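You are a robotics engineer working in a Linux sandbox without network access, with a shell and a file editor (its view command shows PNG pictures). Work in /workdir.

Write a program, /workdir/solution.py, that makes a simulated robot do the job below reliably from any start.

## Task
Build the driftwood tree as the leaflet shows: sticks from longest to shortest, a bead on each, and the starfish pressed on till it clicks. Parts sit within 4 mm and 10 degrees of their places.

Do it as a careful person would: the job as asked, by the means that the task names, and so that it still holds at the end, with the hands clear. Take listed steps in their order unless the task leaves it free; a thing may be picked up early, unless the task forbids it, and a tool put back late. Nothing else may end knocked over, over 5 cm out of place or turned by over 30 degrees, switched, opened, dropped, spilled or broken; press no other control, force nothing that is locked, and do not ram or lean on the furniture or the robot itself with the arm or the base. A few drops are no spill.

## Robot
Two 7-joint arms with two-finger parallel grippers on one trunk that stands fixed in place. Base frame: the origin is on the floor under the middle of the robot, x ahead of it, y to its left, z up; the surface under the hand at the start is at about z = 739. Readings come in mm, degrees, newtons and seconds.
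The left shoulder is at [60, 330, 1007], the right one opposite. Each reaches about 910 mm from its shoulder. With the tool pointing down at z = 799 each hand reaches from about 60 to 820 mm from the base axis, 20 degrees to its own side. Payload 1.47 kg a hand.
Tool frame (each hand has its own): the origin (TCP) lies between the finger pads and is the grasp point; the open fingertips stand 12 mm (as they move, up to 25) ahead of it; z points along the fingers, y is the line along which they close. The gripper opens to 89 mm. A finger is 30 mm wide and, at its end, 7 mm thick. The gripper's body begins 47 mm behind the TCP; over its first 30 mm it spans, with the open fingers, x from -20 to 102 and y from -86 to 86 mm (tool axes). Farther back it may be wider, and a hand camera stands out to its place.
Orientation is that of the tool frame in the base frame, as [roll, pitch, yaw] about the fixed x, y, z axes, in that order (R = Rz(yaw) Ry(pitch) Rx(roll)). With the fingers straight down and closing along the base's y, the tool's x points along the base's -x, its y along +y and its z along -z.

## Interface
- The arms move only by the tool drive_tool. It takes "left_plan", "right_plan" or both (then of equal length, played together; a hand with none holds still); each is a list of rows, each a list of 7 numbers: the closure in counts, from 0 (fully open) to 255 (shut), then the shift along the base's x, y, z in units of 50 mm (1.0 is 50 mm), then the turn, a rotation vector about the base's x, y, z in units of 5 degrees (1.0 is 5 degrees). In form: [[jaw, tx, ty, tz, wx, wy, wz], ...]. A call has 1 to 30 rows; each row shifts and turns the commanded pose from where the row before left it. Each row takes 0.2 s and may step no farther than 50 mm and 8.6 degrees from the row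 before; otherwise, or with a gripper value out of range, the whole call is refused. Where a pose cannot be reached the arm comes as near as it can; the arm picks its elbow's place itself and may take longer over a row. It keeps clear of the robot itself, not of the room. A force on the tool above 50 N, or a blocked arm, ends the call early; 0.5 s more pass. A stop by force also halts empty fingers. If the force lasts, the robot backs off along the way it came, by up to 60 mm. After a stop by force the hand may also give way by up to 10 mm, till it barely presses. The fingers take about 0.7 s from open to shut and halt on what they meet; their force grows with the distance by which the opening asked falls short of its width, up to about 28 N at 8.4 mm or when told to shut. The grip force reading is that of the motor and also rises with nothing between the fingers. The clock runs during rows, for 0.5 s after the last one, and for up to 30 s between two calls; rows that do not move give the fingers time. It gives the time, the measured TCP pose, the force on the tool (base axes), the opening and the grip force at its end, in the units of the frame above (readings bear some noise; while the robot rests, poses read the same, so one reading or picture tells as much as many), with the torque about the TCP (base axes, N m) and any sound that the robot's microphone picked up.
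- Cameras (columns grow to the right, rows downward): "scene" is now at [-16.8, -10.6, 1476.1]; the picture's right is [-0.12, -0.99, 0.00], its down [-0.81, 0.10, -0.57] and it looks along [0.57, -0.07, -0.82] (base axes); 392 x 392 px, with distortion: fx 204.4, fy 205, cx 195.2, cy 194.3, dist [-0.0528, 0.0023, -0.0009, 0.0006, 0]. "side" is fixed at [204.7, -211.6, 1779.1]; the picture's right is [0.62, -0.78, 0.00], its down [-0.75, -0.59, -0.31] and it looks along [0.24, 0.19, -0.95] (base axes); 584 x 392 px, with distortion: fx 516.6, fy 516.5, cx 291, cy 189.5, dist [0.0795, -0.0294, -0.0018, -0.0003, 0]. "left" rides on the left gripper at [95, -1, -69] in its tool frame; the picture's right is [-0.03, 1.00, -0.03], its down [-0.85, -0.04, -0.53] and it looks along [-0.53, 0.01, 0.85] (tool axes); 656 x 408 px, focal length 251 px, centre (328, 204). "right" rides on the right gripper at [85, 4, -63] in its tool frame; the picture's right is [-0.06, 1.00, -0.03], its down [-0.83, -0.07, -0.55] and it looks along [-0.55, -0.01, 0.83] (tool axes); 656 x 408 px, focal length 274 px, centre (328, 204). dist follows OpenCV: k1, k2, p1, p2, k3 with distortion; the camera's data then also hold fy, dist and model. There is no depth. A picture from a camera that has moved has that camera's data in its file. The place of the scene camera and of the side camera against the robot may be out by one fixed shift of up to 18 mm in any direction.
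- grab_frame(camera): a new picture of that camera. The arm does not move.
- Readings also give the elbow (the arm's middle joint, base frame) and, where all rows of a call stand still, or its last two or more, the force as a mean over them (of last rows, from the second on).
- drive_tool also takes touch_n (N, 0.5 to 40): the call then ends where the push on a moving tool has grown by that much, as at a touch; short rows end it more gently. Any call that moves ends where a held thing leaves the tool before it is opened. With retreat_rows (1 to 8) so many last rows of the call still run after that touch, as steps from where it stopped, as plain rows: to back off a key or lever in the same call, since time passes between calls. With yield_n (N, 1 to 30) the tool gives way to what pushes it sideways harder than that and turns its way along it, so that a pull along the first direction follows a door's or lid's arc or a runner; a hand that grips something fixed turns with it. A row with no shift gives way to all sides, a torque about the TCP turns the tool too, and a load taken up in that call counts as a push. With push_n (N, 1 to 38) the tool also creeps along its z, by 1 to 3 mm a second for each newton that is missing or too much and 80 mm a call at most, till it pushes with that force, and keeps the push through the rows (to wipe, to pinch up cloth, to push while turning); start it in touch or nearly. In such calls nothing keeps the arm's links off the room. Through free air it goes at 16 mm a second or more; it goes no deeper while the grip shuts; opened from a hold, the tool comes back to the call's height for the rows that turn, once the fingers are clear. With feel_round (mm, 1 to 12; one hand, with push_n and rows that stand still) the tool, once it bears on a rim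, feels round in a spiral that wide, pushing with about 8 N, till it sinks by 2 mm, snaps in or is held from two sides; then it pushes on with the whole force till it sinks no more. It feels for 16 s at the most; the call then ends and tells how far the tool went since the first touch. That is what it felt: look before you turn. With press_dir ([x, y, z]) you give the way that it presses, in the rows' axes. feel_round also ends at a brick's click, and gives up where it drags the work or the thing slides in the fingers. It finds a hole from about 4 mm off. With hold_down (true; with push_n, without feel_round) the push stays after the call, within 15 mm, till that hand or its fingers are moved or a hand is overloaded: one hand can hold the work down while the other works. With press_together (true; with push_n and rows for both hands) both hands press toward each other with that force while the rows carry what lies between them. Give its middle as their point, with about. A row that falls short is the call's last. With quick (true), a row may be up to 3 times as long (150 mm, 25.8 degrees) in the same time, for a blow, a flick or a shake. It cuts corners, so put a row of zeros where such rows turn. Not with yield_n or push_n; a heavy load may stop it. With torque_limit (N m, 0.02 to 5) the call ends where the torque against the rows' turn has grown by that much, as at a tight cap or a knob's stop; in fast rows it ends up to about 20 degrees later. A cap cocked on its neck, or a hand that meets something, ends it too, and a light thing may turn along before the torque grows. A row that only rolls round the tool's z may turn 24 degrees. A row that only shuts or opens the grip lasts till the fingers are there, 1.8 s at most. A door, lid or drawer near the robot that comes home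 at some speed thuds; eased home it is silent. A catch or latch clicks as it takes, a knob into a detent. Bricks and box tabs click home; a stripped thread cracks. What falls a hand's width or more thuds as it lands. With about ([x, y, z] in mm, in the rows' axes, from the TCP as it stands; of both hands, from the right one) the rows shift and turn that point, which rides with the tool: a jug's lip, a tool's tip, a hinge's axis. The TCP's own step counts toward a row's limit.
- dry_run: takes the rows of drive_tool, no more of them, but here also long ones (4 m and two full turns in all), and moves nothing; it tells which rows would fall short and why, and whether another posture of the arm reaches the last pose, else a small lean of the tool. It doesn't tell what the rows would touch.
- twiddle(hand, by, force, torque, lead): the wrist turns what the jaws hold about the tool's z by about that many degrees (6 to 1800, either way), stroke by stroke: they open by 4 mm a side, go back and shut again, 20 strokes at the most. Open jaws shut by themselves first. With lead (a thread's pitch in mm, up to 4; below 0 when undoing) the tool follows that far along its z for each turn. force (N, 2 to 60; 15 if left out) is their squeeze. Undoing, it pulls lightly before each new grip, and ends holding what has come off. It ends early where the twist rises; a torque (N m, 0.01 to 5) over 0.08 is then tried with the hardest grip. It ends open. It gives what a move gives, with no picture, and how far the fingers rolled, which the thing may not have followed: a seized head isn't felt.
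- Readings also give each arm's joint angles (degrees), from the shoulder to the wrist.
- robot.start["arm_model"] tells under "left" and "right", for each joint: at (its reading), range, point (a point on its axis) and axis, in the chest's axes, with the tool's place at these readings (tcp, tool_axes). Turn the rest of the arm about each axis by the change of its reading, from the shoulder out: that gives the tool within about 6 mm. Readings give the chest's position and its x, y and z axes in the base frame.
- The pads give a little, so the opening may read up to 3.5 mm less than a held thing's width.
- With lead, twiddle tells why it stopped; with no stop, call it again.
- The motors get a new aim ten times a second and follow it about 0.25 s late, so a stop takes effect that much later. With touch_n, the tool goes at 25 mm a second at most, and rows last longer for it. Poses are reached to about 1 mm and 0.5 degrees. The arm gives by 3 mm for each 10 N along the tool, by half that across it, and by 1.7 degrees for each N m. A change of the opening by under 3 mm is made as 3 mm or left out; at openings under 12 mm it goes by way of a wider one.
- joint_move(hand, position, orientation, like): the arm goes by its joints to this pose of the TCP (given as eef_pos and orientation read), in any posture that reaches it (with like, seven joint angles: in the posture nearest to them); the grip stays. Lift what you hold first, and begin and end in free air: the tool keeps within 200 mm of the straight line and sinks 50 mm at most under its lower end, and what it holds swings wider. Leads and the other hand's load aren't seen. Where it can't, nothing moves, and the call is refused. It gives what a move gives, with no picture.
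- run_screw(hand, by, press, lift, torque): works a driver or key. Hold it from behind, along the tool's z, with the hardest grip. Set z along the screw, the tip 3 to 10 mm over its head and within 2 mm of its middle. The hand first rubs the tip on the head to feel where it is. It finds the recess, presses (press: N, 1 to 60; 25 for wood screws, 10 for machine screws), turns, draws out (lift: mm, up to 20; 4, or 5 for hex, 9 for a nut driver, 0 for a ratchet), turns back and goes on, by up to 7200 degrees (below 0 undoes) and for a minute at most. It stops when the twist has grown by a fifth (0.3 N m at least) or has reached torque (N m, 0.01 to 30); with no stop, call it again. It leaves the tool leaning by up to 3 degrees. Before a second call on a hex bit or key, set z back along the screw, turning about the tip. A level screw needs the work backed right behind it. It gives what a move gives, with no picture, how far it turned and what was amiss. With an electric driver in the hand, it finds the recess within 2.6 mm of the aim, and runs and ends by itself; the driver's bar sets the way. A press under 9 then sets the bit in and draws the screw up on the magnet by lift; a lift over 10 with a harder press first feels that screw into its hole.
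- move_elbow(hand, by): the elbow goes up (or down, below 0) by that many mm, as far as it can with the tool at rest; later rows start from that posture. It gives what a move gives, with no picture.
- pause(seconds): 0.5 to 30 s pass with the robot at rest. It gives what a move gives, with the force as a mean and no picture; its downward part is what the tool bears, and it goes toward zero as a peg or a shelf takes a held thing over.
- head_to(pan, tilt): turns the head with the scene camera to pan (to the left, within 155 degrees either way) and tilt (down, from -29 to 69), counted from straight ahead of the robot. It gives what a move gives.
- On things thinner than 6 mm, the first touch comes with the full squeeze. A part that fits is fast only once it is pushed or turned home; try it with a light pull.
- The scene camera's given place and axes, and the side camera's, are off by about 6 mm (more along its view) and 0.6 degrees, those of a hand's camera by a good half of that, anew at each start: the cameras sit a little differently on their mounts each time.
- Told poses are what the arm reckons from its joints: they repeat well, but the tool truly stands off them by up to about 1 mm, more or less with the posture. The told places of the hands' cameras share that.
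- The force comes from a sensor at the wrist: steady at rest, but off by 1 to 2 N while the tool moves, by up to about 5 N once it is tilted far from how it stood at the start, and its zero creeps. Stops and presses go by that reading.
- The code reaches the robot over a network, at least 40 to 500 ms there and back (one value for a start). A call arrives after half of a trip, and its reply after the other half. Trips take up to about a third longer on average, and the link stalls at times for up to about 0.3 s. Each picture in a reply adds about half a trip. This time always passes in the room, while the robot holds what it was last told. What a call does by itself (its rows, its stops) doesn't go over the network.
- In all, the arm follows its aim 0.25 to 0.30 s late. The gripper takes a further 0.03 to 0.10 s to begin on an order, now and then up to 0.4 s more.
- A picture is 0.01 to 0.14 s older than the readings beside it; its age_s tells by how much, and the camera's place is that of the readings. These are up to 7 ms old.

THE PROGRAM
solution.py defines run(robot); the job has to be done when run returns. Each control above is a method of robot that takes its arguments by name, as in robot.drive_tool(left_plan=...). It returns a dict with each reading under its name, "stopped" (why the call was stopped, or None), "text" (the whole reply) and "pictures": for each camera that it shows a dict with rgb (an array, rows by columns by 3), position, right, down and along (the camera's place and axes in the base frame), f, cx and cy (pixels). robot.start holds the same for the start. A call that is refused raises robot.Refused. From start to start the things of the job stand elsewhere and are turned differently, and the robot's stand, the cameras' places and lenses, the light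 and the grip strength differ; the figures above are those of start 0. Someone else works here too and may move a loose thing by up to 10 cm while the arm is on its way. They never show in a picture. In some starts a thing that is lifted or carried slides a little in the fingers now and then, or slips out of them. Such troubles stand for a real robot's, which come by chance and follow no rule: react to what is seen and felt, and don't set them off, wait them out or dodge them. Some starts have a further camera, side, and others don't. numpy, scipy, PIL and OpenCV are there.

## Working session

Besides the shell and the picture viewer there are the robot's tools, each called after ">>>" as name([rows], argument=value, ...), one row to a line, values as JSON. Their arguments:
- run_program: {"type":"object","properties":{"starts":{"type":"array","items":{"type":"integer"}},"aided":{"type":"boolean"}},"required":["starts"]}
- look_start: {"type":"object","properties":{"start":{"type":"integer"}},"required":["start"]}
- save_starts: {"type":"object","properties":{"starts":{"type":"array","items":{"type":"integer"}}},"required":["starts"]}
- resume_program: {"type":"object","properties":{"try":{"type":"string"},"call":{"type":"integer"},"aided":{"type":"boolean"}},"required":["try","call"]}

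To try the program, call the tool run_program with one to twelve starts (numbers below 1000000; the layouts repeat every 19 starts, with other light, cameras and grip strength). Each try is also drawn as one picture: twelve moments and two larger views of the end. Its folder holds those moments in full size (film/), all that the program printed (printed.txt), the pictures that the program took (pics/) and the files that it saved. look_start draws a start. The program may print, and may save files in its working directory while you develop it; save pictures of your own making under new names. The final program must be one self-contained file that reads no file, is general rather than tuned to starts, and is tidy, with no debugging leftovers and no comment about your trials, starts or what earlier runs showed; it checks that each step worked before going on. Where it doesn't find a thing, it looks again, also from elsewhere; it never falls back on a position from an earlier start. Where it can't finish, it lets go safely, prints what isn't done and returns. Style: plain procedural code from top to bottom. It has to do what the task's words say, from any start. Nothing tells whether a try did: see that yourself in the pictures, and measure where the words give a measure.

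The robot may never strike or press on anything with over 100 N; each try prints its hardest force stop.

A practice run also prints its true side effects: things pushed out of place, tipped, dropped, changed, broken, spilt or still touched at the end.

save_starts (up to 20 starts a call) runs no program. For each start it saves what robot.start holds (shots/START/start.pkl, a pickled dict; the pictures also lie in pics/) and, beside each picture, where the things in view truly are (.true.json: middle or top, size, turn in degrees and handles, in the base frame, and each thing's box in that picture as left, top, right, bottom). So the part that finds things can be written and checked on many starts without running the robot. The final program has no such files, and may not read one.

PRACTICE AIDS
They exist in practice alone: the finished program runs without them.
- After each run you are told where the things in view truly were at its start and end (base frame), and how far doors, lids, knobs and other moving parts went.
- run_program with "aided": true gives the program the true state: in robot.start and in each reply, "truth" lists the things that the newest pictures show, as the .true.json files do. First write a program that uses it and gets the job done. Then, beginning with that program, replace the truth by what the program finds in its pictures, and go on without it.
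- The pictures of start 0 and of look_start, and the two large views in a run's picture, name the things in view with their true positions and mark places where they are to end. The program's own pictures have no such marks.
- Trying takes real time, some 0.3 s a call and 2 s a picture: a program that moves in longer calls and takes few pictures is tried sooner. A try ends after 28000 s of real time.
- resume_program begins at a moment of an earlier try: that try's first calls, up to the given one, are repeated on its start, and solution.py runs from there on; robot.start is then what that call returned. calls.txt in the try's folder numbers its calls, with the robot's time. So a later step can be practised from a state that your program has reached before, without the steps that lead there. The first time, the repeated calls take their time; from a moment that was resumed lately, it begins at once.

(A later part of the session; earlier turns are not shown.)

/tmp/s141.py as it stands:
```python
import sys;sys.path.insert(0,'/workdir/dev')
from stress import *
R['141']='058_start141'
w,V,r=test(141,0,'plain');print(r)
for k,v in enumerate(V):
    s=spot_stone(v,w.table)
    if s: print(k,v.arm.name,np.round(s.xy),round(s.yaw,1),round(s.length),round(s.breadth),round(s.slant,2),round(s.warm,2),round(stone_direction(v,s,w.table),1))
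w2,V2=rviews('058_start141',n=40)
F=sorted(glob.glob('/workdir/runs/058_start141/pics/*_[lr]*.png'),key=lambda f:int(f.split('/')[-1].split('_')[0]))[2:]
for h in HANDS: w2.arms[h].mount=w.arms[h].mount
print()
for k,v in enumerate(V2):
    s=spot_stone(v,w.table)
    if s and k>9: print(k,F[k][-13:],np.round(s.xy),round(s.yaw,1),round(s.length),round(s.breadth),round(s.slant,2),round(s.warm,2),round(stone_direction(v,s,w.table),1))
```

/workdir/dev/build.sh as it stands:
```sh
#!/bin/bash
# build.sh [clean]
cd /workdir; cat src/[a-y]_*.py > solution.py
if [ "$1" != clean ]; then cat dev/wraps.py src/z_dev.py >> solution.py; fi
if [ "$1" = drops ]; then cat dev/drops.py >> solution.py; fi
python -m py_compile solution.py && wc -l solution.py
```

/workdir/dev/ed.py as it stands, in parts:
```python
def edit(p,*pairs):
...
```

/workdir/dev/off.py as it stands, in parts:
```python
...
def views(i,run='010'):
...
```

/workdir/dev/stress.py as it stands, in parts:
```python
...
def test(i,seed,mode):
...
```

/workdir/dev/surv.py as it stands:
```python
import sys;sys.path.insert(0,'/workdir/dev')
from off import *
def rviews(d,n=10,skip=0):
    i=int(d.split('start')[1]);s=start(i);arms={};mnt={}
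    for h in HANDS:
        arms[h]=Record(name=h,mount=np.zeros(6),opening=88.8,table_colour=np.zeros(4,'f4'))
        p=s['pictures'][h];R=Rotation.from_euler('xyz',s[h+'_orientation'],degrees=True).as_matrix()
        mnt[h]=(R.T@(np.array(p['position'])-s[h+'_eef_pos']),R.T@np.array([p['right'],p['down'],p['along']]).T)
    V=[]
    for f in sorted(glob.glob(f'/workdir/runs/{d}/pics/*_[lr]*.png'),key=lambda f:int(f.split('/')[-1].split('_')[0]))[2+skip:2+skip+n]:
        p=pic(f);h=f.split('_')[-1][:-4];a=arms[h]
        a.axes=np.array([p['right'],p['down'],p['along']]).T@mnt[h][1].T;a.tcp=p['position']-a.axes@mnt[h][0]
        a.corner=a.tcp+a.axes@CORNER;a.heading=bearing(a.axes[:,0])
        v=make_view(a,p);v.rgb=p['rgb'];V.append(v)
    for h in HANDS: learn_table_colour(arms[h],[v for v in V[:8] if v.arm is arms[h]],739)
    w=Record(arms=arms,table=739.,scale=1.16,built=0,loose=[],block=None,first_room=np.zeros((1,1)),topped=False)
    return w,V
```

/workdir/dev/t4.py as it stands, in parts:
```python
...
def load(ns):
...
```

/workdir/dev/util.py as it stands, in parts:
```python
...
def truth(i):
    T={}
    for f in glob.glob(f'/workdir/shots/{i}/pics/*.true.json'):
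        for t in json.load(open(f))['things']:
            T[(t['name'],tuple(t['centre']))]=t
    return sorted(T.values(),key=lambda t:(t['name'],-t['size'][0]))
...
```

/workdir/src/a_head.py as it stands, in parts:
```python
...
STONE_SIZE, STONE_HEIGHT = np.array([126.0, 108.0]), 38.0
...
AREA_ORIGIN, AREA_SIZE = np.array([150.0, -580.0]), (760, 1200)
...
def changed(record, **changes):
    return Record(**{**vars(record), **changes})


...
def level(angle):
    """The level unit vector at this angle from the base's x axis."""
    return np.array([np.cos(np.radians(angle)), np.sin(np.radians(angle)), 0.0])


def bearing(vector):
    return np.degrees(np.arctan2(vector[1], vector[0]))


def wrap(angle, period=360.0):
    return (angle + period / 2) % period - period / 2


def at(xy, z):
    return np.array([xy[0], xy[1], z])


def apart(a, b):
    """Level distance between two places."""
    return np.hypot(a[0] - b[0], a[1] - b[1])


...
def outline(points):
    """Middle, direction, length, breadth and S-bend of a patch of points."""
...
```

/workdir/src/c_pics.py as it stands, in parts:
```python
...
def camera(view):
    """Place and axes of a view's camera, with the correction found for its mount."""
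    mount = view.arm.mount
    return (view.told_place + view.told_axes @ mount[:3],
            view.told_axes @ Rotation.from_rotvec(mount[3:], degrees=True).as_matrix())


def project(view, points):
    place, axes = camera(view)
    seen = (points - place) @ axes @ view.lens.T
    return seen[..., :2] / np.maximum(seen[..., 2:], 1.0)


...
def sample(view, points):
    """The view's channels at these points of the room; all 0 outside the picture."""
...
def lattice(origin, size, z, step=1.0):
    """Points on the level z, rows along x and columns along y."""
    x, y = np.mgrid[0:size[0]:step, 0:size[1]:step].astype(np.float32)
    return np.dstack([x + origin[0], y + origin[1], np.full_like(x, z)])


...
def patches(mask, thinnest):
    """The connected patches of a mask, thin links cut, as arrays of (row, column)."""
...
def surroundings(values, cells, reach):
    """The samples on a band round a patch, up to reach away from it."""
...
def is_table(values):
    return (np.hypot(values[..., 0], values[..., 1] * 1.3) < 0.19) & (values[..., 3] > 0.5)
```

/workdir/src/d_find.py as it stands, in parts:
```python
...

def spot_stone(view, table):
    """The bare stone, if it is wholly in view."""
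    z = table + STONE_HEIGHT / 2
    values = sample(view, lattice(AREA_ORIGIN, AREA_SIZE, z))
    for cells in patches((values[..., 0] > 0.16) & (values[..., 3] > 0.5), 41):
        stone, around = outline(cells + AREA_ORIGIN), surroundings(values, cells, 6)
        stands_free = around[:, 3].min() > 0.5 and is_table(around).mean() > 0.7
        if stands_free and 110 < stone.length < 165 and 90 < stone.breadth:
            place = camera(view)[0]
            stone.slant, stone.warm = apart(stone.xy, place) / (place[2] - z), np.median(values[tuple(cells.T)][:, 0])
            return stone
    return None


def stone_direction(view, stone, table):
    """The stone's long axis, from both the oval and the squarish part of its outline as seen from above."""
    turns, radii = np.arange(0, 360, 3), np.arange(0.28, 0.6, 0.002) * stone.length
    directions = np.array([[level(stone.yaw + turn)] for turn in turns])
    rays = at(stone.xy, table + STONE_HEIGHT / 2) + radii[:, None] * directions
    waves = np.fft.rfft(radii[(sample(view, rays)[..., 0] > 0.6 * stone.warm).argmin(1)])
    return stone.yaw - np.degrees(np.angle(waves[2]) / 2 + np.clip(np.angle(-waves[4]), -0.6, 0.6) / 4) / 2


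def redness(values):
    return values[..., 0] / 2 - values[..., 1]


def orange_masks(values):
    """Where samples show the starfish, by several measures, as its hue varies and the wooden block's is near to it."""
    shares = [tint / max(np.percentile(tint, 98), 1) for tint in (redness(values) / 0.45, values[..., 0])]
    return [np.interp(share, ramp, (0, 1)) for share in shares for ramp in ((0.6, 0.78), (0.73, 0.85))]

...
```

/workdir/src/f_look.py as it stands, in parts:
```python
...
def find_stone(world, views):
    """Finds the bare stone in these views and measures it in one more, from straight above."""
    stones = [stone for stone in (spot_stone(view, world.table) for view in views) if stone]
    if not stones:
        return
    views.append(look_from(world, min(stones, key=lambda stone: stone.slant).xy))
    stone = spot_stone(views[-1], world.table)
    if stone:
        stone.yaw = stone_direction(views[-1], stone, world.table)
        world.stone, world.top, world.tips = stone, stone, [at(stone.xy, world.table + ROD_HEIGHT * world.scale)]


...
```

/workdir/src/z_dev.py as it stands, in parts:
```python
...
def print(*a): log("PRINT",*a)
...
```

View /tmp/stone141b.png

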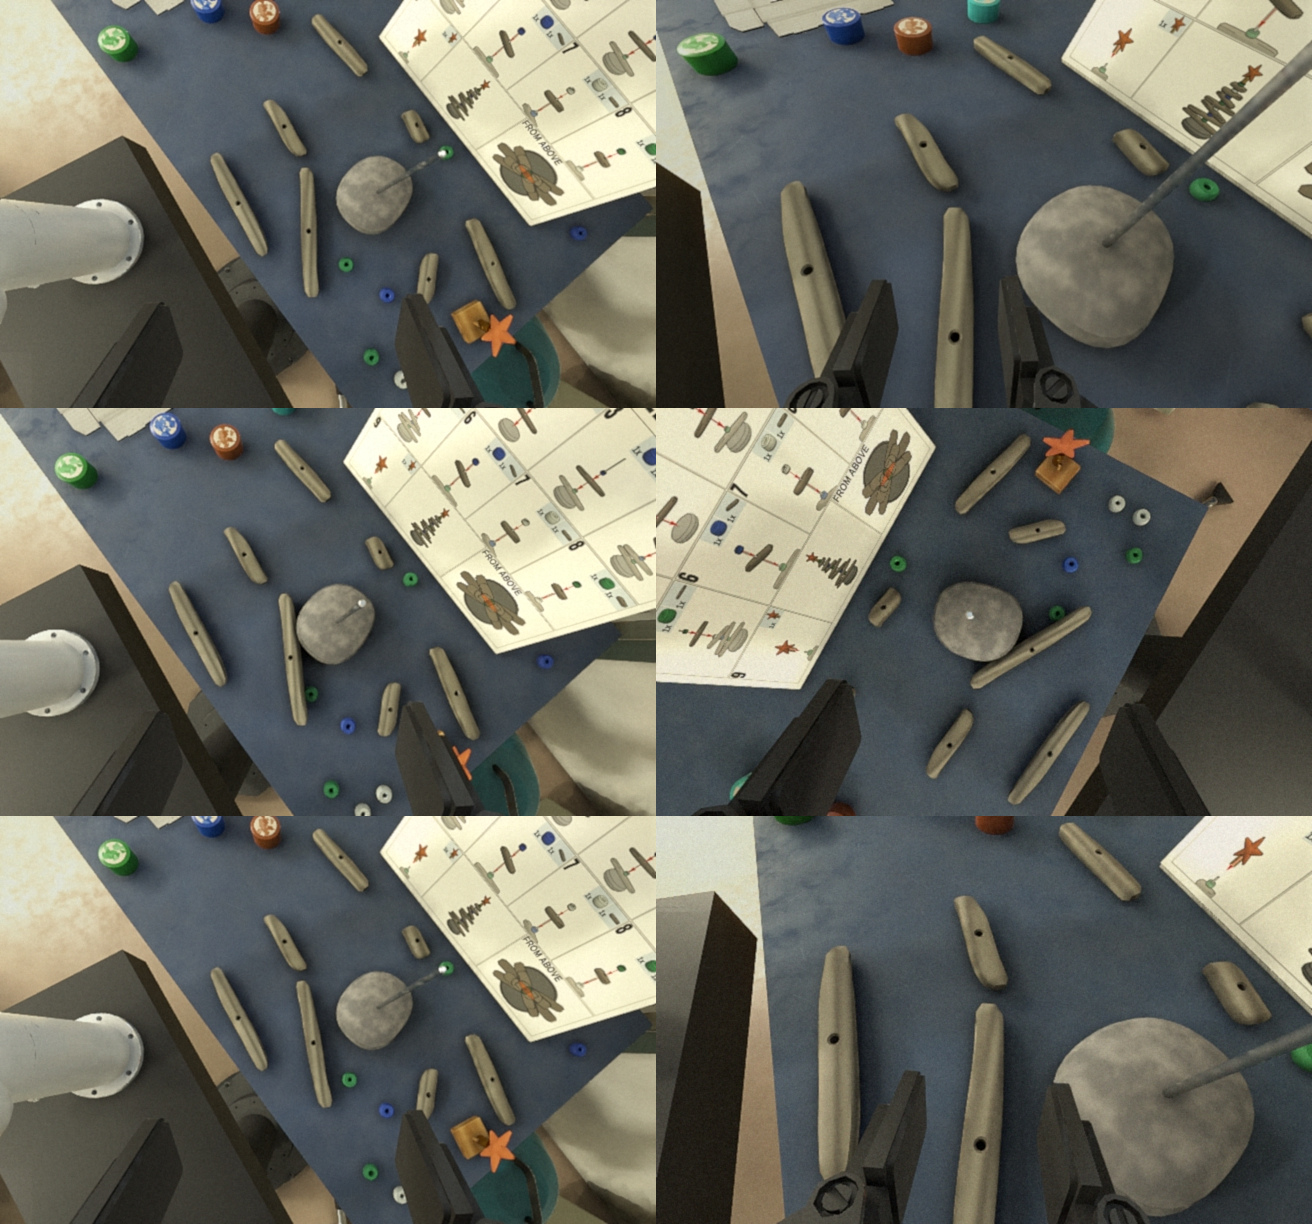

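```bash
cd /workdir && cp -r src src_bak11 && cat src/e_plan.py; cat dev/ed.py
```

```text
# ---------------------------------------------------------------- choosing a hand and its way of standing

def seat_height(world, built):
    """How high over the table the tree stands with so many sticks and beads on it."""
    return world.scale * (STONE_HEIGHT + (built + 1) // 2 * HEIGHT["stick"] + built // 2 * HEIGHT["bead"])


def footprint(xy, yaw, length, width):
    """The map's cells under a bar with round ends."""
    mask = np.zeros(np.array(AREA_SIZE) // CELL, np.uint8)
    half = level(yaw)[:2] * max(length - width, 0) / 2
    ends = [np.int32(np.round((xy + way * half - AREA_ORIGIN) / CELL))[::-1].tolist() for way in (1, -1)]
    return cv2.line(mask, *ends, 1, int(round(width / CELL))) > 0


def part_footprint(world, part, margin=0.0):
    length = 0 if part.kind == "bead" else part.length
    return footprint(part.xy, part.yaw, length + 2 * margin, BREADTH[part.kind] * world.scale + 2 * margin)


def tree_heights(world, built):
    """The height map of the stone, the rod and the sticks among the first so many parts."""
    stone, scale = world.stone, world.scale
    heights = sum(footprint(stone.xy, stone.yaw, *(size * scale * STONE_SIZE)) * share * seat_height(world, 0)
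                  for size, share in ((1.02, 0.7), (0.9, 0.3)))
    for number in range((built + 1) // 2):
        cells = footprint(stone.xy, stone.yaw + STICK_TURNS[number], STICK_LENGTHS[number] * scale + 8, 32 * scale)
        heights[cells] = seat_height(world, 2 * number + 1)
    heights[footprint(stone.xy, 0, 0, 26)] = ROD_HEIGHT * scale
    return heights


def map_room(world, bare):
    """Maps the table's free top, and the heights of what stands on it besides the kit."""
    bare = bare[::CELL, ::CELL]
    top = convex_hull(bare)
    kit = cv2.dilate(np.uint8(tree_heights(world, world.built) > 0), disc(24 / CELL)) > 0
    for part in world.loose:
        if part.kind != "star":
            kit |= part_footprint(world, part, 6)
    others = cv2.morphologyEx(cv2.erode(top, disc(24 / CELL)) & np.uint8(~bare & ~kit), cv2.MORPH_OPEN, disc(5))
    heights = cv2.morphologyEx(others, cv2.MORPH_CLOSE, disc(24 / CELL)) * CLUTTER_HEIGHT
    if world.block is not None:
        block = footprint(world.block, 0, 0, 100 * world.scale)
        heights[block] = np.minimum(heights[block], BLOCK_HEIGHT * world.scale)
    offsets = lattice(AREA_ORIGIN, AREA_SIZE, 0, CELL) - at(world.leaflet.xy, 0)
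    behind, beside = offsets @ level(world.leaflet.yaw), offsets @ level(world.leaflet.yaw + 90)
    sheet = (behind > -2) & (abs(beside) < LEAFLET_SIZE[0] / 2 + 4)
    heights[sheet] = np.minimum(8 + behind[sheet] * np.tan(np.radians(LEAFLET_SLOPE)), 265)
    world.room, world.table_top = heights, cv2.erode(top, disc(2 * TABLE_MARGIN / CELL), borderValue=0) > 0


def obstacles(world, built=None, ignored=()):
    """Height maps of all that is in the way (of the tree only if built is given), widened by each of the margins."""
    heights = world.room if built is None else np.maximum(world.room, tree_heights(world, built))
    for part in world.loose:
        if not any(part is other for other in ignored):
            height = HEIGHT[part.kind] * world.scale + (star_foot(world, part.xy) if part.kind == "star" else 0)
            heights = np.maximum(heights, part_footprint(world, part) * height)
    return {margin: (cv2.dilate if margin > 0 else cv2.erode)(np.float32(heights), disc(2 * abs(margin) / CELL))
            for margin in (-4, -2, 0, 2, 4, 8, 18, 30)}


def block_points(xs, ys, zs, step):
    axes = [np.linspace(low, high, int((high - low) / step) + 2) for low, high in (xs, ys, zs)]
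    return np.array(np.meshgrid(*axes)).reshape(3, -1).T


@lru_cache
def hand_points(opening):
    """Points in the tool frame on the fingers, and on the rest of the hand up to the wrist."""
    inner = opening / 2
    finger = block_points((-15, 15), (0, 7), (-15, 25), 5)
    finger[:, 1] = inner + finger[:, 1] * np.interp(finger[:, 2], (-15, 25), (2, 1))
    hand = np.vstack([block_points((-15, 15), (-inner - 20, inner + 20), (-30, -15), 12),
                      block_points((-18, 18), (-inner - 40, inner + 40), (-75, -32), 12),
                      block_points((-22, 30), (-55, 55), (-90, -48), 16),
                      block_points((30, 108), (-25, 25), (-90, -50), 16),
                      block_points((-58, 45), (-45, 45), (-126, -80), 12),
                      block_points((-48, 48), (-48, 48), (-200, -126), 16)])
    return np.vstack([finger, finger * [1, -1, 1]]), hand


def arm_points(arm, pose):
    """Points on the underside of wherever the wrist and the forearm may be, as the elbow swivels."""
    tool, wrist = attitude(*pose[3:])[:, 2], wrist_of(pose)
    span = np.linalg.norm(arm.shoulder - wrist)
    back = (arm.shoulder - wrist) / span
    side = level(bearing(back) + 90)
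    bend = np.arccos(np.clip((span ** 2 + FOREARM ** 2 - UPPER_ARM ** 2) / (2 * span * FOREARM), -1, 1))
    bend += np.radians(FOREARM_KINK)
    centres = []
    for swivel in np.radians([-45, 0, 45]):
        along = back * np.cos(bend) + (np.cross(back, side) * np.cos(swivel) + side * np.sin(swivel)) * np.sin(bend)
        hinge = np.cross(tool, along) / np.linalg.norm(np.cross(tool, along))
        centres += [out * along + way * FOREARM_CRANK * hinge for out in range(0, 200, 45) for way in (-1, 0, 1)]
        centres += [way * WRIST_OFFSET * np.cross(hinge, tool) for way in ((1,) if pose[4] < 35 else (1, -1))]
    bowl = np.array([rim * np.cos(dip) - UP * np.sin(dip) for rim in CIRCLE[::4] for dip in (0.3, 1.1)])
    return (wrist + np.array(centres)[:, None] + ARM_RADIUS * bowl).reshape(-1, 3)


def lift_needed(world, arm, pose, opening, maps):
    """By how much a hand would have to stay above this pose to be clear of everything, also on its way down.
    There is one height map for the fingers, one for the rest of the hand and one for the arm."""
    axes = attitude(*pose[3:])
    groups = [pose[:3] + (points - CORNER) @ axes.T for points in hand_points(round(opening))] + [arm_points(arm, pose)]
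    lift = 0.0
    for points, heights, gap in zip(groups, maps, (2, 4, 6)):
        below = on_map(heights, points)
        lift = max(lift, np.max((world.table + below + gap - points[:, 2])[below > 0], initial=0.0))
    return lift


def strain(arm, pose):
    """How awkward a pose is for the arm; infinite where it is plainly out of reach."""
    wrist = wrist_of(pose)
    span = np.hypot(apart(wrist, arm.shoulder), 170)
    twist = abs(wrap(pose[3] - bearing(wrist - arm.shoulder)))
    if span < 250 or too_far(arm, pose) or twist > 150 or wrist[0] < 110:
        return np.inf
    return ((span - 470) / 170) ** 4 + (twist / 90) ** 2 + (max(0, 260 - wrist[0]) / 100) ** 2


def passing_lean(arm):
    """The least lean at which the rod passes in front of the hand's camera."""
    out, back = arm.eye[0] - CORNER[0], CORNER[2] - arm.eye[2]
    return min(np.degrees(np.arctan2(out, back) + np.arcsin(17.5 / np.hypot(out, back))), 58.5)


def leans_for(world, arm, built):
    """The leans with which the next part can be led down to its seat."""
    if built == STAR_TURN:
        return [36, 46]
    bare_rod = ROD_HEIGHT * world.scale - seat_height(world, built)
    return [passing_lean(arm), 40] if bare_rod < 115 else [passing_lean(arm)]


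def grip_height(world, part):
    """How high over the table the fingertips' corner is when it grips this part."""
    return star_foot(world, part.xy) + STAR_GRIP_HEIGHT if part.kind == "star" else GRIP_HEIGHT


def cheapest(options, count=None):
    return sorted(options, key=lambda option: option.cost)[:count]


def headings_along(part, yaw):
    return range(0, 360, 15) if part.kind == "bead" else (yaw, yaw + 180)


def bad_record(ways, arm, pose):
    """What it adds to the cost of a pose that it was part of these ways, which failed."""
    return sum(2 for way in ways for stance in (way.grip, way.end)
               if way.arm is arm and abs(stance.pose - pose).max() < 12)


def stances(world, arm, width, place, headings, lean, maps, short=0.0, most_lift=0.0):
    """The ways in which a hand can stand round a part so wide at a place, or that far short of it, best first."""
    found = []
    for heading in headings:
        pose = pose_for(arm, place - short * level(heading), heading, lean)
        cost, fits = strain(arm, pose) + bad_record(world.failed, arm, pose), []
        if cost == np.inf or too_far(arm, raised(pose, carry_height(world) if most_lift else pose[2] + HOVER)):
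            continue
        for slack, margins, penalty in CLEARANCES:
            opening = width * world.scale + slack
            lift = lift_needed(world, arm, pose, opening, [maps[margin] for margin in margins])
            if lift > most_lift:
                break
            fits.append(Record(cost=cost + penalty + 3 * (lift > 0) + lift / 10, pose=pose, short=short,
                               opening=opening, lift=lift))
        found += cheapest(fits, 1)
    return cheapest(found)


def grips(world, arm, part, lean, maps, short=0.0, headings=None):
    dip = 2 * CORNER[0] * np.sin(np.radians(min(lean, 0)))  # leaning back, the other corner is the lower one
    place = at(part.xy, world.table + grip_height(world, part) + dip)
    return stances(world, arm, WIDTH[part.kind], place, headings or headings_along(part, part.yaw), lean, maps, short)


def wanted_yaw(world, built):
    return world.stone.yaw + (STICK_TURNS[built // 2] if built < STAR_TURN else 0)


def placings(world, part, built):
    """For each arm and lean, the ways to stand at the seat of the next part."""
    maps = obstacles(world, ignored=[part])
    seat = at(world.stone.xy, world.table + seat_height(world, built) + GRIP_HEIGHT)
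    headings = headings_along(part, wanted_yaw(world, built))
    return [(arm, lean, stances(world, arm, WIDTH[part.kind], seat, headings, lean, maps, most_lift=60))
            for arm in world.arms.values() for lean in leans_for(world, arm, built)]


def ways_to_tree(world, part, ends, maps):
    """The ways to take a part from where it lies to the tree in one grip."""
    return [Record(arm=arm, part=part, grip=grip, end=end, laid=None, cost=grip.cost + end.cost + 0.3 * arm.parked)
            for arm, lean, stands in ends if stands
            for grip in grips(world, arm, part, lean, maps)[:5:2] for end in stands[:2]]


def righting_grips(world, arm, star, maps):
    """The ways to grip a fallen starfish by the tips of its legs, its socket pointing ahead."""
    return grips(world, arm, star, RIGHTING_LEAN, maps, -STAR_TOES * world.scale - 1.5, [star.yaw + 180])


def loose_grips(world, arm, part, maps):
    """The ways to grip a part only to lay it elsewhere: with any lean, and a stick also off its middle."""
    if part.kind == "fallen star":
        return cheapest(grip for lean, middle in PAD_MIDDLE.items() for turn, way in ((0, 1), (180, -1)) for grip in
                        grips(world, arm, part, lean, maps, middle + way * STAR_TOES * world.scale,
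                              [part.yaw + turn + other_arm for other_arm in (0, 144, -144)]))
    found, shares = [], [0, 0.15, 0.3] + [0.5 - 8 / part.length] * part.stray if part.kind == "stick" else [0]
    for lean, middle in PAD_MIDDLE.items():
        for share in shares:
            for grip in grips(world, arm, part, lean, maps, middle + share * part.length)[:2]:
                grip.cost += abs(30 - lean) / 40 + 3 * share
                found.append(grip)
    return cheapest(found)


def layings(world, arm, part, grip, laid, maps):
    """The ways to stand when a part that was taken with this grip is laid down, or a fallen starfish stood up."""
    if laid.kind == part.kind:
        headings = [grip.pose[3] + laid.yaw - part.yaw] if part.kind == "fallen star" else None
        return grips(world, arm, laid, grip.pose[4], maps, grip.short, headings)
    lean = RIGHTING_LEAN - 90
    foot = star_centre(world, part.xy, part.kind) - STAR_CENTRE * world.scale * level(part.yaw)
    ahead, _, above = attitude(0, lean) @ attitude(*grip.pose[3:]).T @ (foot - grip.pose[:3])
    place = at(laid.xy, world.table - above)
    return stances(world, arm, STAR_SPAN + 4, place, (laid.yaw + 90, laid.yaw - 90), lean, maps, ahead)


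def may_be_on_side(part):
    return part.stray and part.kind in ("stick", "bead")


def tipping_poses(world, part, pose, roll):
    """For a part laid on its side from this pose: the pose at its top, that one rolled, and then drawn off."""
    top = raised(pose, pose[2] + WIDTH[part.kind] * world.scale / 2)
    rolled = np.r_[raised(top, top[2] + 2.5), roll]
    return [top, rolled, rolled + np.r_[25 * level(pose[3] - 90 * np.sign(roll)) + 17 * UP, 0, 0, 0]]


def tipping_rolls(world, way, maps):
    """The rolls, of one to each side, for which there is room where the way lays its part down; easiest first."""
    def rolled(roll):
        return tipping_poses(world, way.part, way.end.pose, roll)[1]

    def is_clear(roll):
        return not lift_needed(world, way.arm, rolled(roll), WIDTH[way.part.kind], [maps[2], maps[8], maps[30]])

    rolls = sorted((TIPPING_ROLL, -TIPPING_ROLL), key=lambda roll: strain(way.arm, rolled(roll)))
    return [roll for roll in rolls if 0 <= way.end.pose[4] <= 30 and strain(way.arm, rolled(roll)) < 3
            and is_clear(roll) and is_clear(roll / 2)]


def free_places(world, part, maps, away_from=None):
    """The part as it would lie at each free place of the table, the handiest places first."""
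    spots = np.vstack([part.xy, np.mgrid[300:700:20, -360:400:20].reshape(2, -1).T])
    reach = np.linspace(-0.5, 0.5, 15)[:, None] * (part.length - 20 if part.kind != "bead" else 0)
    yaws = {"bead": [0], "fallen star": range(0, 360, 30)}.get(part.kind, range(0, 180, 15))
    free = world.table_top & (maps[30] == 0)
    if away_from:
        free &= ~part_footprint(world, away_from, ELBOW_ROOM)
    for xy in sorted(spots, key=lambda xy: apart(xy, part.xy) + 1.5 * apart(xy, (470, 0))):
        for yaw in yaws:
            if on_map(free, xy + reach * level(yaw)[:2]).all():
                yield changed(part, xy=xy, yaw=yaw, stray=part.kind == "fallen star", match=0)


def ways_aside(world, part, built, away_from=None):
    """The ways to lay a part down elsewhere, so that it can go on a tree of so many parts in one grip, or
    else be stood up. The worse the best one found, the longer the search goes on."""
    def for_both(find, thing, maps):
        return [(arm, grip) for arm in world.arms.values() for grip in find(world, arm, thing, maps)[:3]]

    now, then = obstacles(world, world.built, [part]), obstacles(world, built, [part])
    starts = for_both(righting_grips, part, now) if part.kind == "fallen star" else []
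    starts = [(arm, grip) for arm, grip in starts if grip.cost < 5]
    afterward = changed(part, kind="star") if starts else part
    starts, ends, ways = starts or for_both(loose_grips, part, now), placings(world, part, built), []
    for laid in free_places(world, afterward, then, away_from) if starts else ():
        if laid.stray:
            onwards = [grip for _, grip in for_both(righting_grips, laid, then)]
        else:
            onwards = ways_to_tree(world, laid, ends, then)
        for onward in cheapest(onwards, 1):
            cost = DETOUR_COST + onward.cost + apart(laid.xy, part.xy) / 300
            options = [Record(arm=arm, part=part, grip=grip, end=end, laid=laid, cost=cost + grip.cost + end.cost)
                       for arm, grip in starts for end in layings(world, arm, part, grip, laid, now)[:1]]
            for way in options:
                way.cost += DETOUR_COST * (may_be_on_side(part) and not tipping_rolls(world, way, now))
            ways += cheapest(options, 2)
        if len(ways) > 30 * max(1, min((way.cost - way.grip.cost - DETOUR_COST for way in ways), default=0)):
            break
    return ways


def resting_poses(world, arm, part, lean, short):
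    """Easy poses in which a hand lays a part down at a free place, if it holds it with that lean and so far short."""
    maps = obstacles(world, world.built, [part])
    for laid in free_places(world, part, maps):
        yield from (stance.pose for stance in grips(world, arm, laid, lean, maps, short) if stance.cost < 3)


def taking_hold(world, arm, stick):
    """The lean, and how far short of the hole, with which a hand can take a stick over and then lay it down."""
    return next((hold for hold in HANDOVER_HOLDS[:3] for _ in resting_poses(world, arm, stick, *hold)), None)


def ways_over(world, stick):
    """The ways to grip a stick for passing it to the other hand."""
    maps = obstacles(world, world.built, [stick])
    starts = [(arm, [grip for lean, short in HANDOVER_HOLDS for grip in grips(world, arm, stick, lean, maps, short)])
              for arm in world.arms.values()]
    return [Record(arm=arm, part=stick, grip=grip, end=grip, laid=stick, cost=grip.cost + grip.short / 10)
            for arm, own in starts if own and taking_hold(world, other_arm(world, arm), stick) for grip in own]


def handover_path(world, arm, lean, short, from_below):
    """The poses by which a hand goes to meet the other one, at a stick that slopes up from the hand that gives it."""
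    heading, slope, roll = -90 * SIDE[arm.name], 45, -180 * SIDE[arm.name] * from_below
    grip = [-short, 0, HEIGHT["stick"] * world.scale / 2 - GRIP_HEIGHT]
    corner = at((400, 0), swing_height(world) + 110) + attitude(heading, slope, roll) @ grip
    back, meeting = corner - 120 * level(heading), [heading, lean + slope, roll]
    return [np.r_[back, heading, lean], np.r_[back, meeting], np.r_[corner, meeting]]


def lift_along(world, way, poses, margins, loaded=True):
    """By how much a path would have to be raised for the hand, and the way's part in it, to clear everything."""
    maps = obstacles(world, world.built, [way.part])
    lifts = []
    for pose in np.vstack([np.linspace(start, goal, 20) for start, goal in zip(poses, poses[1:])]):
        load = footprint((pose[:3] + way.grip.short * level(pose[3]))[:2], pose[3], way.part.length, WIDTH["stick"])
        lifts += [world.table + loaded * maps[margins[0]][load].max(initial=0) - pose[2],
                  lift_needed(world, way.arm, pose, way.grip.opening, [maps[margin] for margin in margins])]
    return max(lifts)


def passage_height(world, way):
    """How high the corner has to go to carry the part over to its new place."""
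    if not way.laid:
        return carry_height(world)
    poses = [way.grip.pose, way.end.pose]
    return min(max(pose[2] for pose in poses) + lift_along(world, way, poses, (30, 30, 30)) + 25, carry_height(world))


def rod_tip(world):
    """Where the last few sightings put the rod's tip."""
    return np.median(world.tips[-5:], 0)


def aiming_poses(world, heading, lean):
    """Poses to both sides of the rod's tip, from which the camera sees it past the held part."""
    middle = rod_tip(world) + (38 if world.built == STAR_TURN else 28) * UP - 25 * level(heading)
    return [np.r_[middle + side * level(heading + 90), heading, lean] for side in (38, -38)]


def approach(world, ways):
    """Brings a hand over its part for the best of these ways that the arm can follow, and gives that way.
    Ways like one that it cannot follow count as worse."""
    def cost(way):
        return way.cost + sum(bad_record(dead_ends, way.arm, stance.pose) for stance in (way.grip, way.end))

    dead_ends = []
    for _ in range(min(len(ways), 12)):
        way = min((way for way in ways if not any(way is bad for bad in dead_ends)), key=cost)
        arm, grip, end, high = way.arm, way.grip.pose, way.end.pose, passage_height(world, way)
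        hover = raised(grip, grip[2] + HOVER)
        descent = way_up(arm, hover, swing_height(world))[::-1] + [hover]
        carrying = [over(arm, end, high)] if way.laid else aiming_poses(world, *end[3:])
        path = [hover, raised(grip, grip[2] - 12), over(arm, grip, high), *carrying, raised(end, end[2] - 10)]
        if lift_along(world, way, descent, (0, 0, 4), not way.part.stray) <= 0:
            make_room_for(world, arm)
            if swing_to(world, arm, descent[0]) and can_reach(arm, path):
                return way
        dead_ends.append(way)
        world.failed.append(way)
    return None


def edit(p,*pairs):
    s=open('/workdir/src/'+p).read()
    for a,b in zip(pairs[::2],pairs[1::2]):
        if isinstance(a,tuple):
            i=s.index(a[0]);j=s.index(a[1],i) if a[1] else len(s);s=s[:i]+b+s[j:]
        else:
            assert s.count(a)==1,(p,a,s.count(a));s=s.replace(a,b)
    open('/workdir/src/'+p,'w').write(s)
```

```bash
cd /workdir && python - <<'E'
import json,glob,os
R=json.load(open('dev/surveys.json'))
for i in range(131,143): R[str(i)]=f'058_start{i}'
json.dump(R,open('dev/surveys.json','w')); print(len(R))
E
cat > dev/stone_touch.py <<'E'
# stone measure on recorded overhead views, plain and with painted sticks/beads touching the stone
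import sys;sys.path.insert(0,'/workdir/dev')
from stress import *
import os,copy
if not os.path.exists('/tmp/stoneviews.pkl'):
    out=[]
    for i in sorted(map(int,R)):
        try: w,V,r=test(i,0,'plain')
        except Exception as e: print(i,e);continue
        b=[t for t in truth(i) if 'base' in t['name']][0]
        out.append((i,V[8],w.table,w.scale,b['yaw'],b['centre'],[p.warm for p in w.loose if p.kind=='stick'][0]))
    pickle.dump(out,open('/tmp/stoneviews.pkl','wb'))
E
time python dev/stone_touch.py
```

```text
63
Still running in the background as job /tmp/bash_jobs.1000/518286e0b14d (pid 15982).
```

```bash
cd /workdir && python - <<'E'
import sys;sys.path.insert(0,'dev')
from ed import edit
edit('d_find.py',
("def spot_stone(view, table):","def redness(values):"),
'''def spot_stone(view, table):
    """The bare stone, if it is wholly in view."""
    z = table + STONE_HEIGHT / 2
    values = sample(view, lattice(AREA_ORIGIN, AREA_SIZE, z))
    for cells in patches((values[..., 0] > 0.16) & (values[..., 3] > 0.5), 71):
        stone, around = outline(cells + AREA_ORIGIN), surroundings(values, cells, 6)
        stands_free = around[:, 3].min() > 0.5 and is_table(around).mean() > 0.7
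        if stands_free and 110 < stone.length < 165 and 90 < stone.breadth:
            place = camera(view)[0]
            stone.slant, stone.warm = apart(stone.xy, place) / (place[2] - z), np.median(values[tuple(cells.T)][:, 0])
            return stone
    return None


def measure_stone(view, stone, table):
    """The stone with its middle and its long axis, which both the oval and the squarish part of its outline tell,
    as seen from above. Stretches where something lies against it do not count; with too many, there is no result."""
    turns, radii = np.arange(0, 360, 3), np.arange(0.28, 0.7, 0.002) * stone.length
    rays = at(stone.xy, table + STONE_HEIGHT / 2) + radii[:, None] * np.array([[level(turn)] for turn in turns])
    edge = radii[(sample(view, rays)[..., 0] > 0.6 * stone.warm).argmin(1)]
    shapes = np.array([np.r_[1, level(turn)[:2], level(2 * turn)[:2], -level(4 * turn)[:2]] for turn in turns])
    fit = np.r_[np.median(edge), np.zeros(6)]
    for leeway in (3, 0.8):
        fit = optimize.least_squares(lambda fit: shapes @ fit - edge, fit, loss="cauchy", f_scale=leeway).x
    oval, squarish = bearing(fit[3:5]) / 2, bearing(fit[5:]) / 4
    if np.mean(abs(shapes @ fit - edge) < 2.5) < 0.8 or abs(wrap(squarish - oval, 90)) > 12:
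        return None
    return changed(stone, xy=stone.xy + fit[1:3], yaw=oval + wrap(squarish - oval, 90) / 2)


''')
E
cat >> dev/stone_touch.py <<'E'
D=pickle.load(open('/tmp/stoneviews.pkl','rb'))
E
cat > /tmp/st2.py <<'E'
import sys;sys.path.insert(0,'/workdir/dev')
from off import *
import copy,time
D=pickle.load(open('/tmp/stoneviews.pkl','rb'))
rng=np.random.default_rng(0)
def painted(v,table,scale,yaw,c,warm,n):
    v=copy.copy(v);v.image=v.image.copy()
    for _ in range(n):
        a=rng.uniform(0,360);r=scale*np.hypot(63*np.cos(np.radians(a-yaw)),54*np.sin(np.radians(a-yaw)))+12+rng.uniform(-1,3)
        m=at(c,table+12)+r*level(a)+rng.uniform(-50,50)*level(a+90);L=rng.uniform(60,100)
        P=np.array([m+s*L*level(a+90)+t*13*level(a) for s,t in((1,1),(1,-1),(-1,-1),(-1,1))])
        cv2.fillConvexPoly(v.image,np.int32(project(v,P)+.5),(v.arm.table_colour+[warm,.05,.5,1]).tolist())
    return v
for n in (0,1,2):
    E=[];none=0;t=time.time()
    for i,v,table,scale,yaw,c,warm in D:
        u=painted(v,table,scale,yaw,c,warm,n)
        s=spot_stone(u,table);s2=s and measure_stone(u,s,table)
        if not s2: none+=1; n or print('none',i,bool(s));continue
        E.append((wrap(s2.yaw-yaw,180),apart(s2.xy,c)))
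    E=np.array(E);print(n,'none',none,'yaw mean %.1f sd %.1f max %.1f; xy max %.1f'%(E[:,0].mean(),E[:,0].std(),abs(E[:,0]).max(),E[:,1].max()),(time.time()-t)/len(D))
E
```

```text
(no output)
```

```bash
cd /workdir && cat /tmp/bash_jobs.1000/518286e0b14d/stdout /tmp/bash_jobs.1000/518286e0b14d/stderr; grep -n "measure_stone\|stone_direction" src/*.py; python /tmp/st2.py
```

```text
63

real	12m43.204s
user	12m6.138s
sys	0m28.508s
src/d_find.py:139:def measure_stone(view, stone, table):
src/f_look.py:80:        stone.yaw = stone_direction(views[-1], stone, world.table)
0 none 0 yaw mean 0.3 sd 1.6 max 5.1; xy max 2.3 0.23033062995426237
1 none 15 yaw mean 0.3 sd 2.0 max 3.5; xy max 2.3 0.22499819028945195
2 none 60 yaw mean -1.1 sd 3.0 max 3.7; xy max 3.0 0.23696327209472656
```

```bash
cd /workdir && cat > /tmp/st3.py <<'E'
import sys;sys.path.insert(0,'/workdir/dev')
from off import *
D=pickle.load(open('/tmp/stoneviews.pkl','rb'))
W=[];old=[]
for i,v,table,scale,yaw,c,warm in D:
    s=spot_stone(v,table)
    turns, radii = np.arange(0, 360, 3), np.arange(0.28, 0.7, 0.002) * s.length
    rays = at(s.xy, table + STONE_HEIGHT / 2) + radii[:, None] * np.array([[level(turn+yaw)] for turn in turns])
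    edge = radii[(sample(v, rays)[..., 0] > 0.6 * s.warm).argmin(1)]
    w=np.fft.rfft(edge)/60/scale;W.append(w[:10])
    old.append(-np.degrees(np.angle(w[2]) / 2 + np.clip(np.angle(-w[4]), -0.6, 0.6) / 4) / 2)
W=np.array(W)
for k in range(10): print(k,np.round(W[:,k].mean(),2),'sd',np.round([W[:,k].real.std(),W[:,k].imag.std()],2))
print('old',np.mean(old),np.std(old),np.abs(old).max())
for k,sg in((2,1),(4,-1)):
    e=-np.degrees(np.angle(sg*W[:,k]))/k;print(k,e.mean(),e.std(),abs(e).max())
E
python /tmp/st3.py
```

```text
0 (118.92+0j) sd [0.71 0.  ]
1 (-0.01+0.04j) sd [0.08 0.08]
2 (4.44-0.01j) sd [0.28 0.21]
3 (-0.67-0.95j) sd [0.14 0.12]
4 (-1.27+0.03j) sd [0.11 0.1 ]
5 (-0.07-0.19j) sd [0.1  0.09]
6 (-0.28+0.02j) sd [0.07 0.06]
7 (-0.02-0.02j) sd [0.06 0.07]
8 (-0.05-0.06j) sd [0.07 0.06]
9 (0.04+0.04j) sd [0.05 0.04]
old 0.18843698045525933 0.8342313803166653 3.0451732621804495
2 0.04853972005985524 1.407688826785298 4.12217026190257
4 0.3283342408506633 1.1568196901745182 2.859744338198796
```

```bash
cd /workdir && python - <<'E'
import sys;sys.path.insert(0,'dev')
from ed import edit
edit('d_find.py',
("    shapes = np.array([np.r_[1, level","def redness(values):"),
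'''    shapes = np.array([np.concatenate([[1]] + [level(wave * turn)[:2] for wave in (1, 2, 3, 4)]) for turn in turns])
    fit = np.r_[np.median(edge), np.zeros(8)]
    for leeway in (5, 3):
        fit = optimize.least_squares(lambda fit: shapes @ fit - edge, fit, loss="arctan", f_scale=leeway).x
    oval = bearing(fit[3:5]) / 2
    squarish = oval + wrap(bearing(-fit[7:]) / 4 - oval, 90)
    if np.mean(abs(shapes @ fit - edge) < 2) < 0.75 or abs(squarish - oval) > 12:
        return None
    return changed(stone, xy=stone.xy + fit[1:3], yaw=(oval + squarish) / 2)


''')
edit('f_look.py',
'''    stone = spot_stone(views[-1], world.table)
    if stone:
        stone.yaw = stone_direction(views[-1], stone, world.table)
''','''    stone = spot_stone(views[-1], world.table)
    stone = stone and measure_stone(views[-1], stone, world.table)
    if stone:
''')
E
python /tmp/st2.py; sed -i 's/round(stone_direction(v,s,w.table),1)/measure_stone(v,s,w.table) and np.round(np.r_[measure_stone(v,s,w.table).xy,measure_stone(v,s,w.table).yaw],1)/' /tmp/s141.py; python /tmp/s141.py
```

```text
0 none 0 yaw mean 0.2 sd 0.8 max 3.0; xy max 2.3 0.23443752621847486
1 none 1 yaw mean 0.2 sd 1.1 max 3.3; xy max 2.3 0.23767131093948607
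2 none 51 yaw mean 0.5 sd 1.7 max 3.8; xy max 2.4 0.2398134678129166
{'i': 141, 'sm': [0.77, 0.57], 'err': '', 'bad': [], 'dy': -0.5, 'col': 'gbwgbwg', 'desc': '', 'leaf': [643.0, 200.0, 6.0], 'table': -0.2}
0 left [461. 176.] 18.1 132 114 0.2 0.36 [461.5 175.6  19. ]
2 left [463. 176.] 18.0 132 113 0.32 0.36 [463.2 176.2  19.3]
5 right [462. 175.] 25.0 131 118 0.48 0.35 [462.  174.5  22.7]
8 right [462. 175.] 17.3 132 113 0.01 0.35 [461.7 175.4  19.5]

11 076_right.png [462. 175.] 16.4 131 114 0.11 0.34 [461.4 175.2  18.8]
12 079_right.png [461. 175.] 15.9 133 114 0.27 0.35 [461.3 175.3  17.8]
14 105_right.png [457. 176.] 2.9 145 117 0.1 0.35 [458.9 175.3  17. ]
16 112_right.png [455. 177.] 0.4 152 121 0.46 0.35 None
21 /130_left.png [456. 178.] -2.7 152 119 0.26 0.36 None
23 /137_left.png [456. 176.] -0.0 150 118 0.01 0.36 [459.9 175.3  16.8]
24 165_right.png [461. 175.] 16.7 133 114 0.27 0.35 [461.  175.3  18.3]
28 214_right.png [464. 177.] 25.8 137 114 0.67 0.35 [463.6 177.3  22.5]
```

```bash
cd /workdir && python - <<'E'
import sys;sys.path.insert(0,'dev')
from ed import edit
edit('f_look.py',
'''    """Finds the bare stone in these views and measures it in one more, from straight above."""
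''','''    """Finds the bare stone in these views and measures it in one more, from straight above.
    What is known of it already holds unless it has moved."""
''',
'''    if stone:
        world.stone, world.top''','''    known = stone and world.stone
    if known and apart(stone.xy, known.xy) < 4 and abs(wrap(stone.yaw - known.yaw, 180)) < 6:
        return
    if stone:
        world.stone, world.top''')
E
dev/build.sh clean && awk 'length>120' solution.py && cp solution.py clean_059.py && python /tmp/s141.py | head -1 && python -m pyflakes solution.py 2>&1 | head
```

```text
1744 solution.py
{'i': 141, 'sm': [0.77, 0.57], 'err': '', 'bad': [], 'dy': -0.5, 'col': 'gbwgbwg', 'desc': '', 'leaf': [643.0, 200.0, 6.0], 'table': -0.2}
python3.13: No module named pyflakes
```

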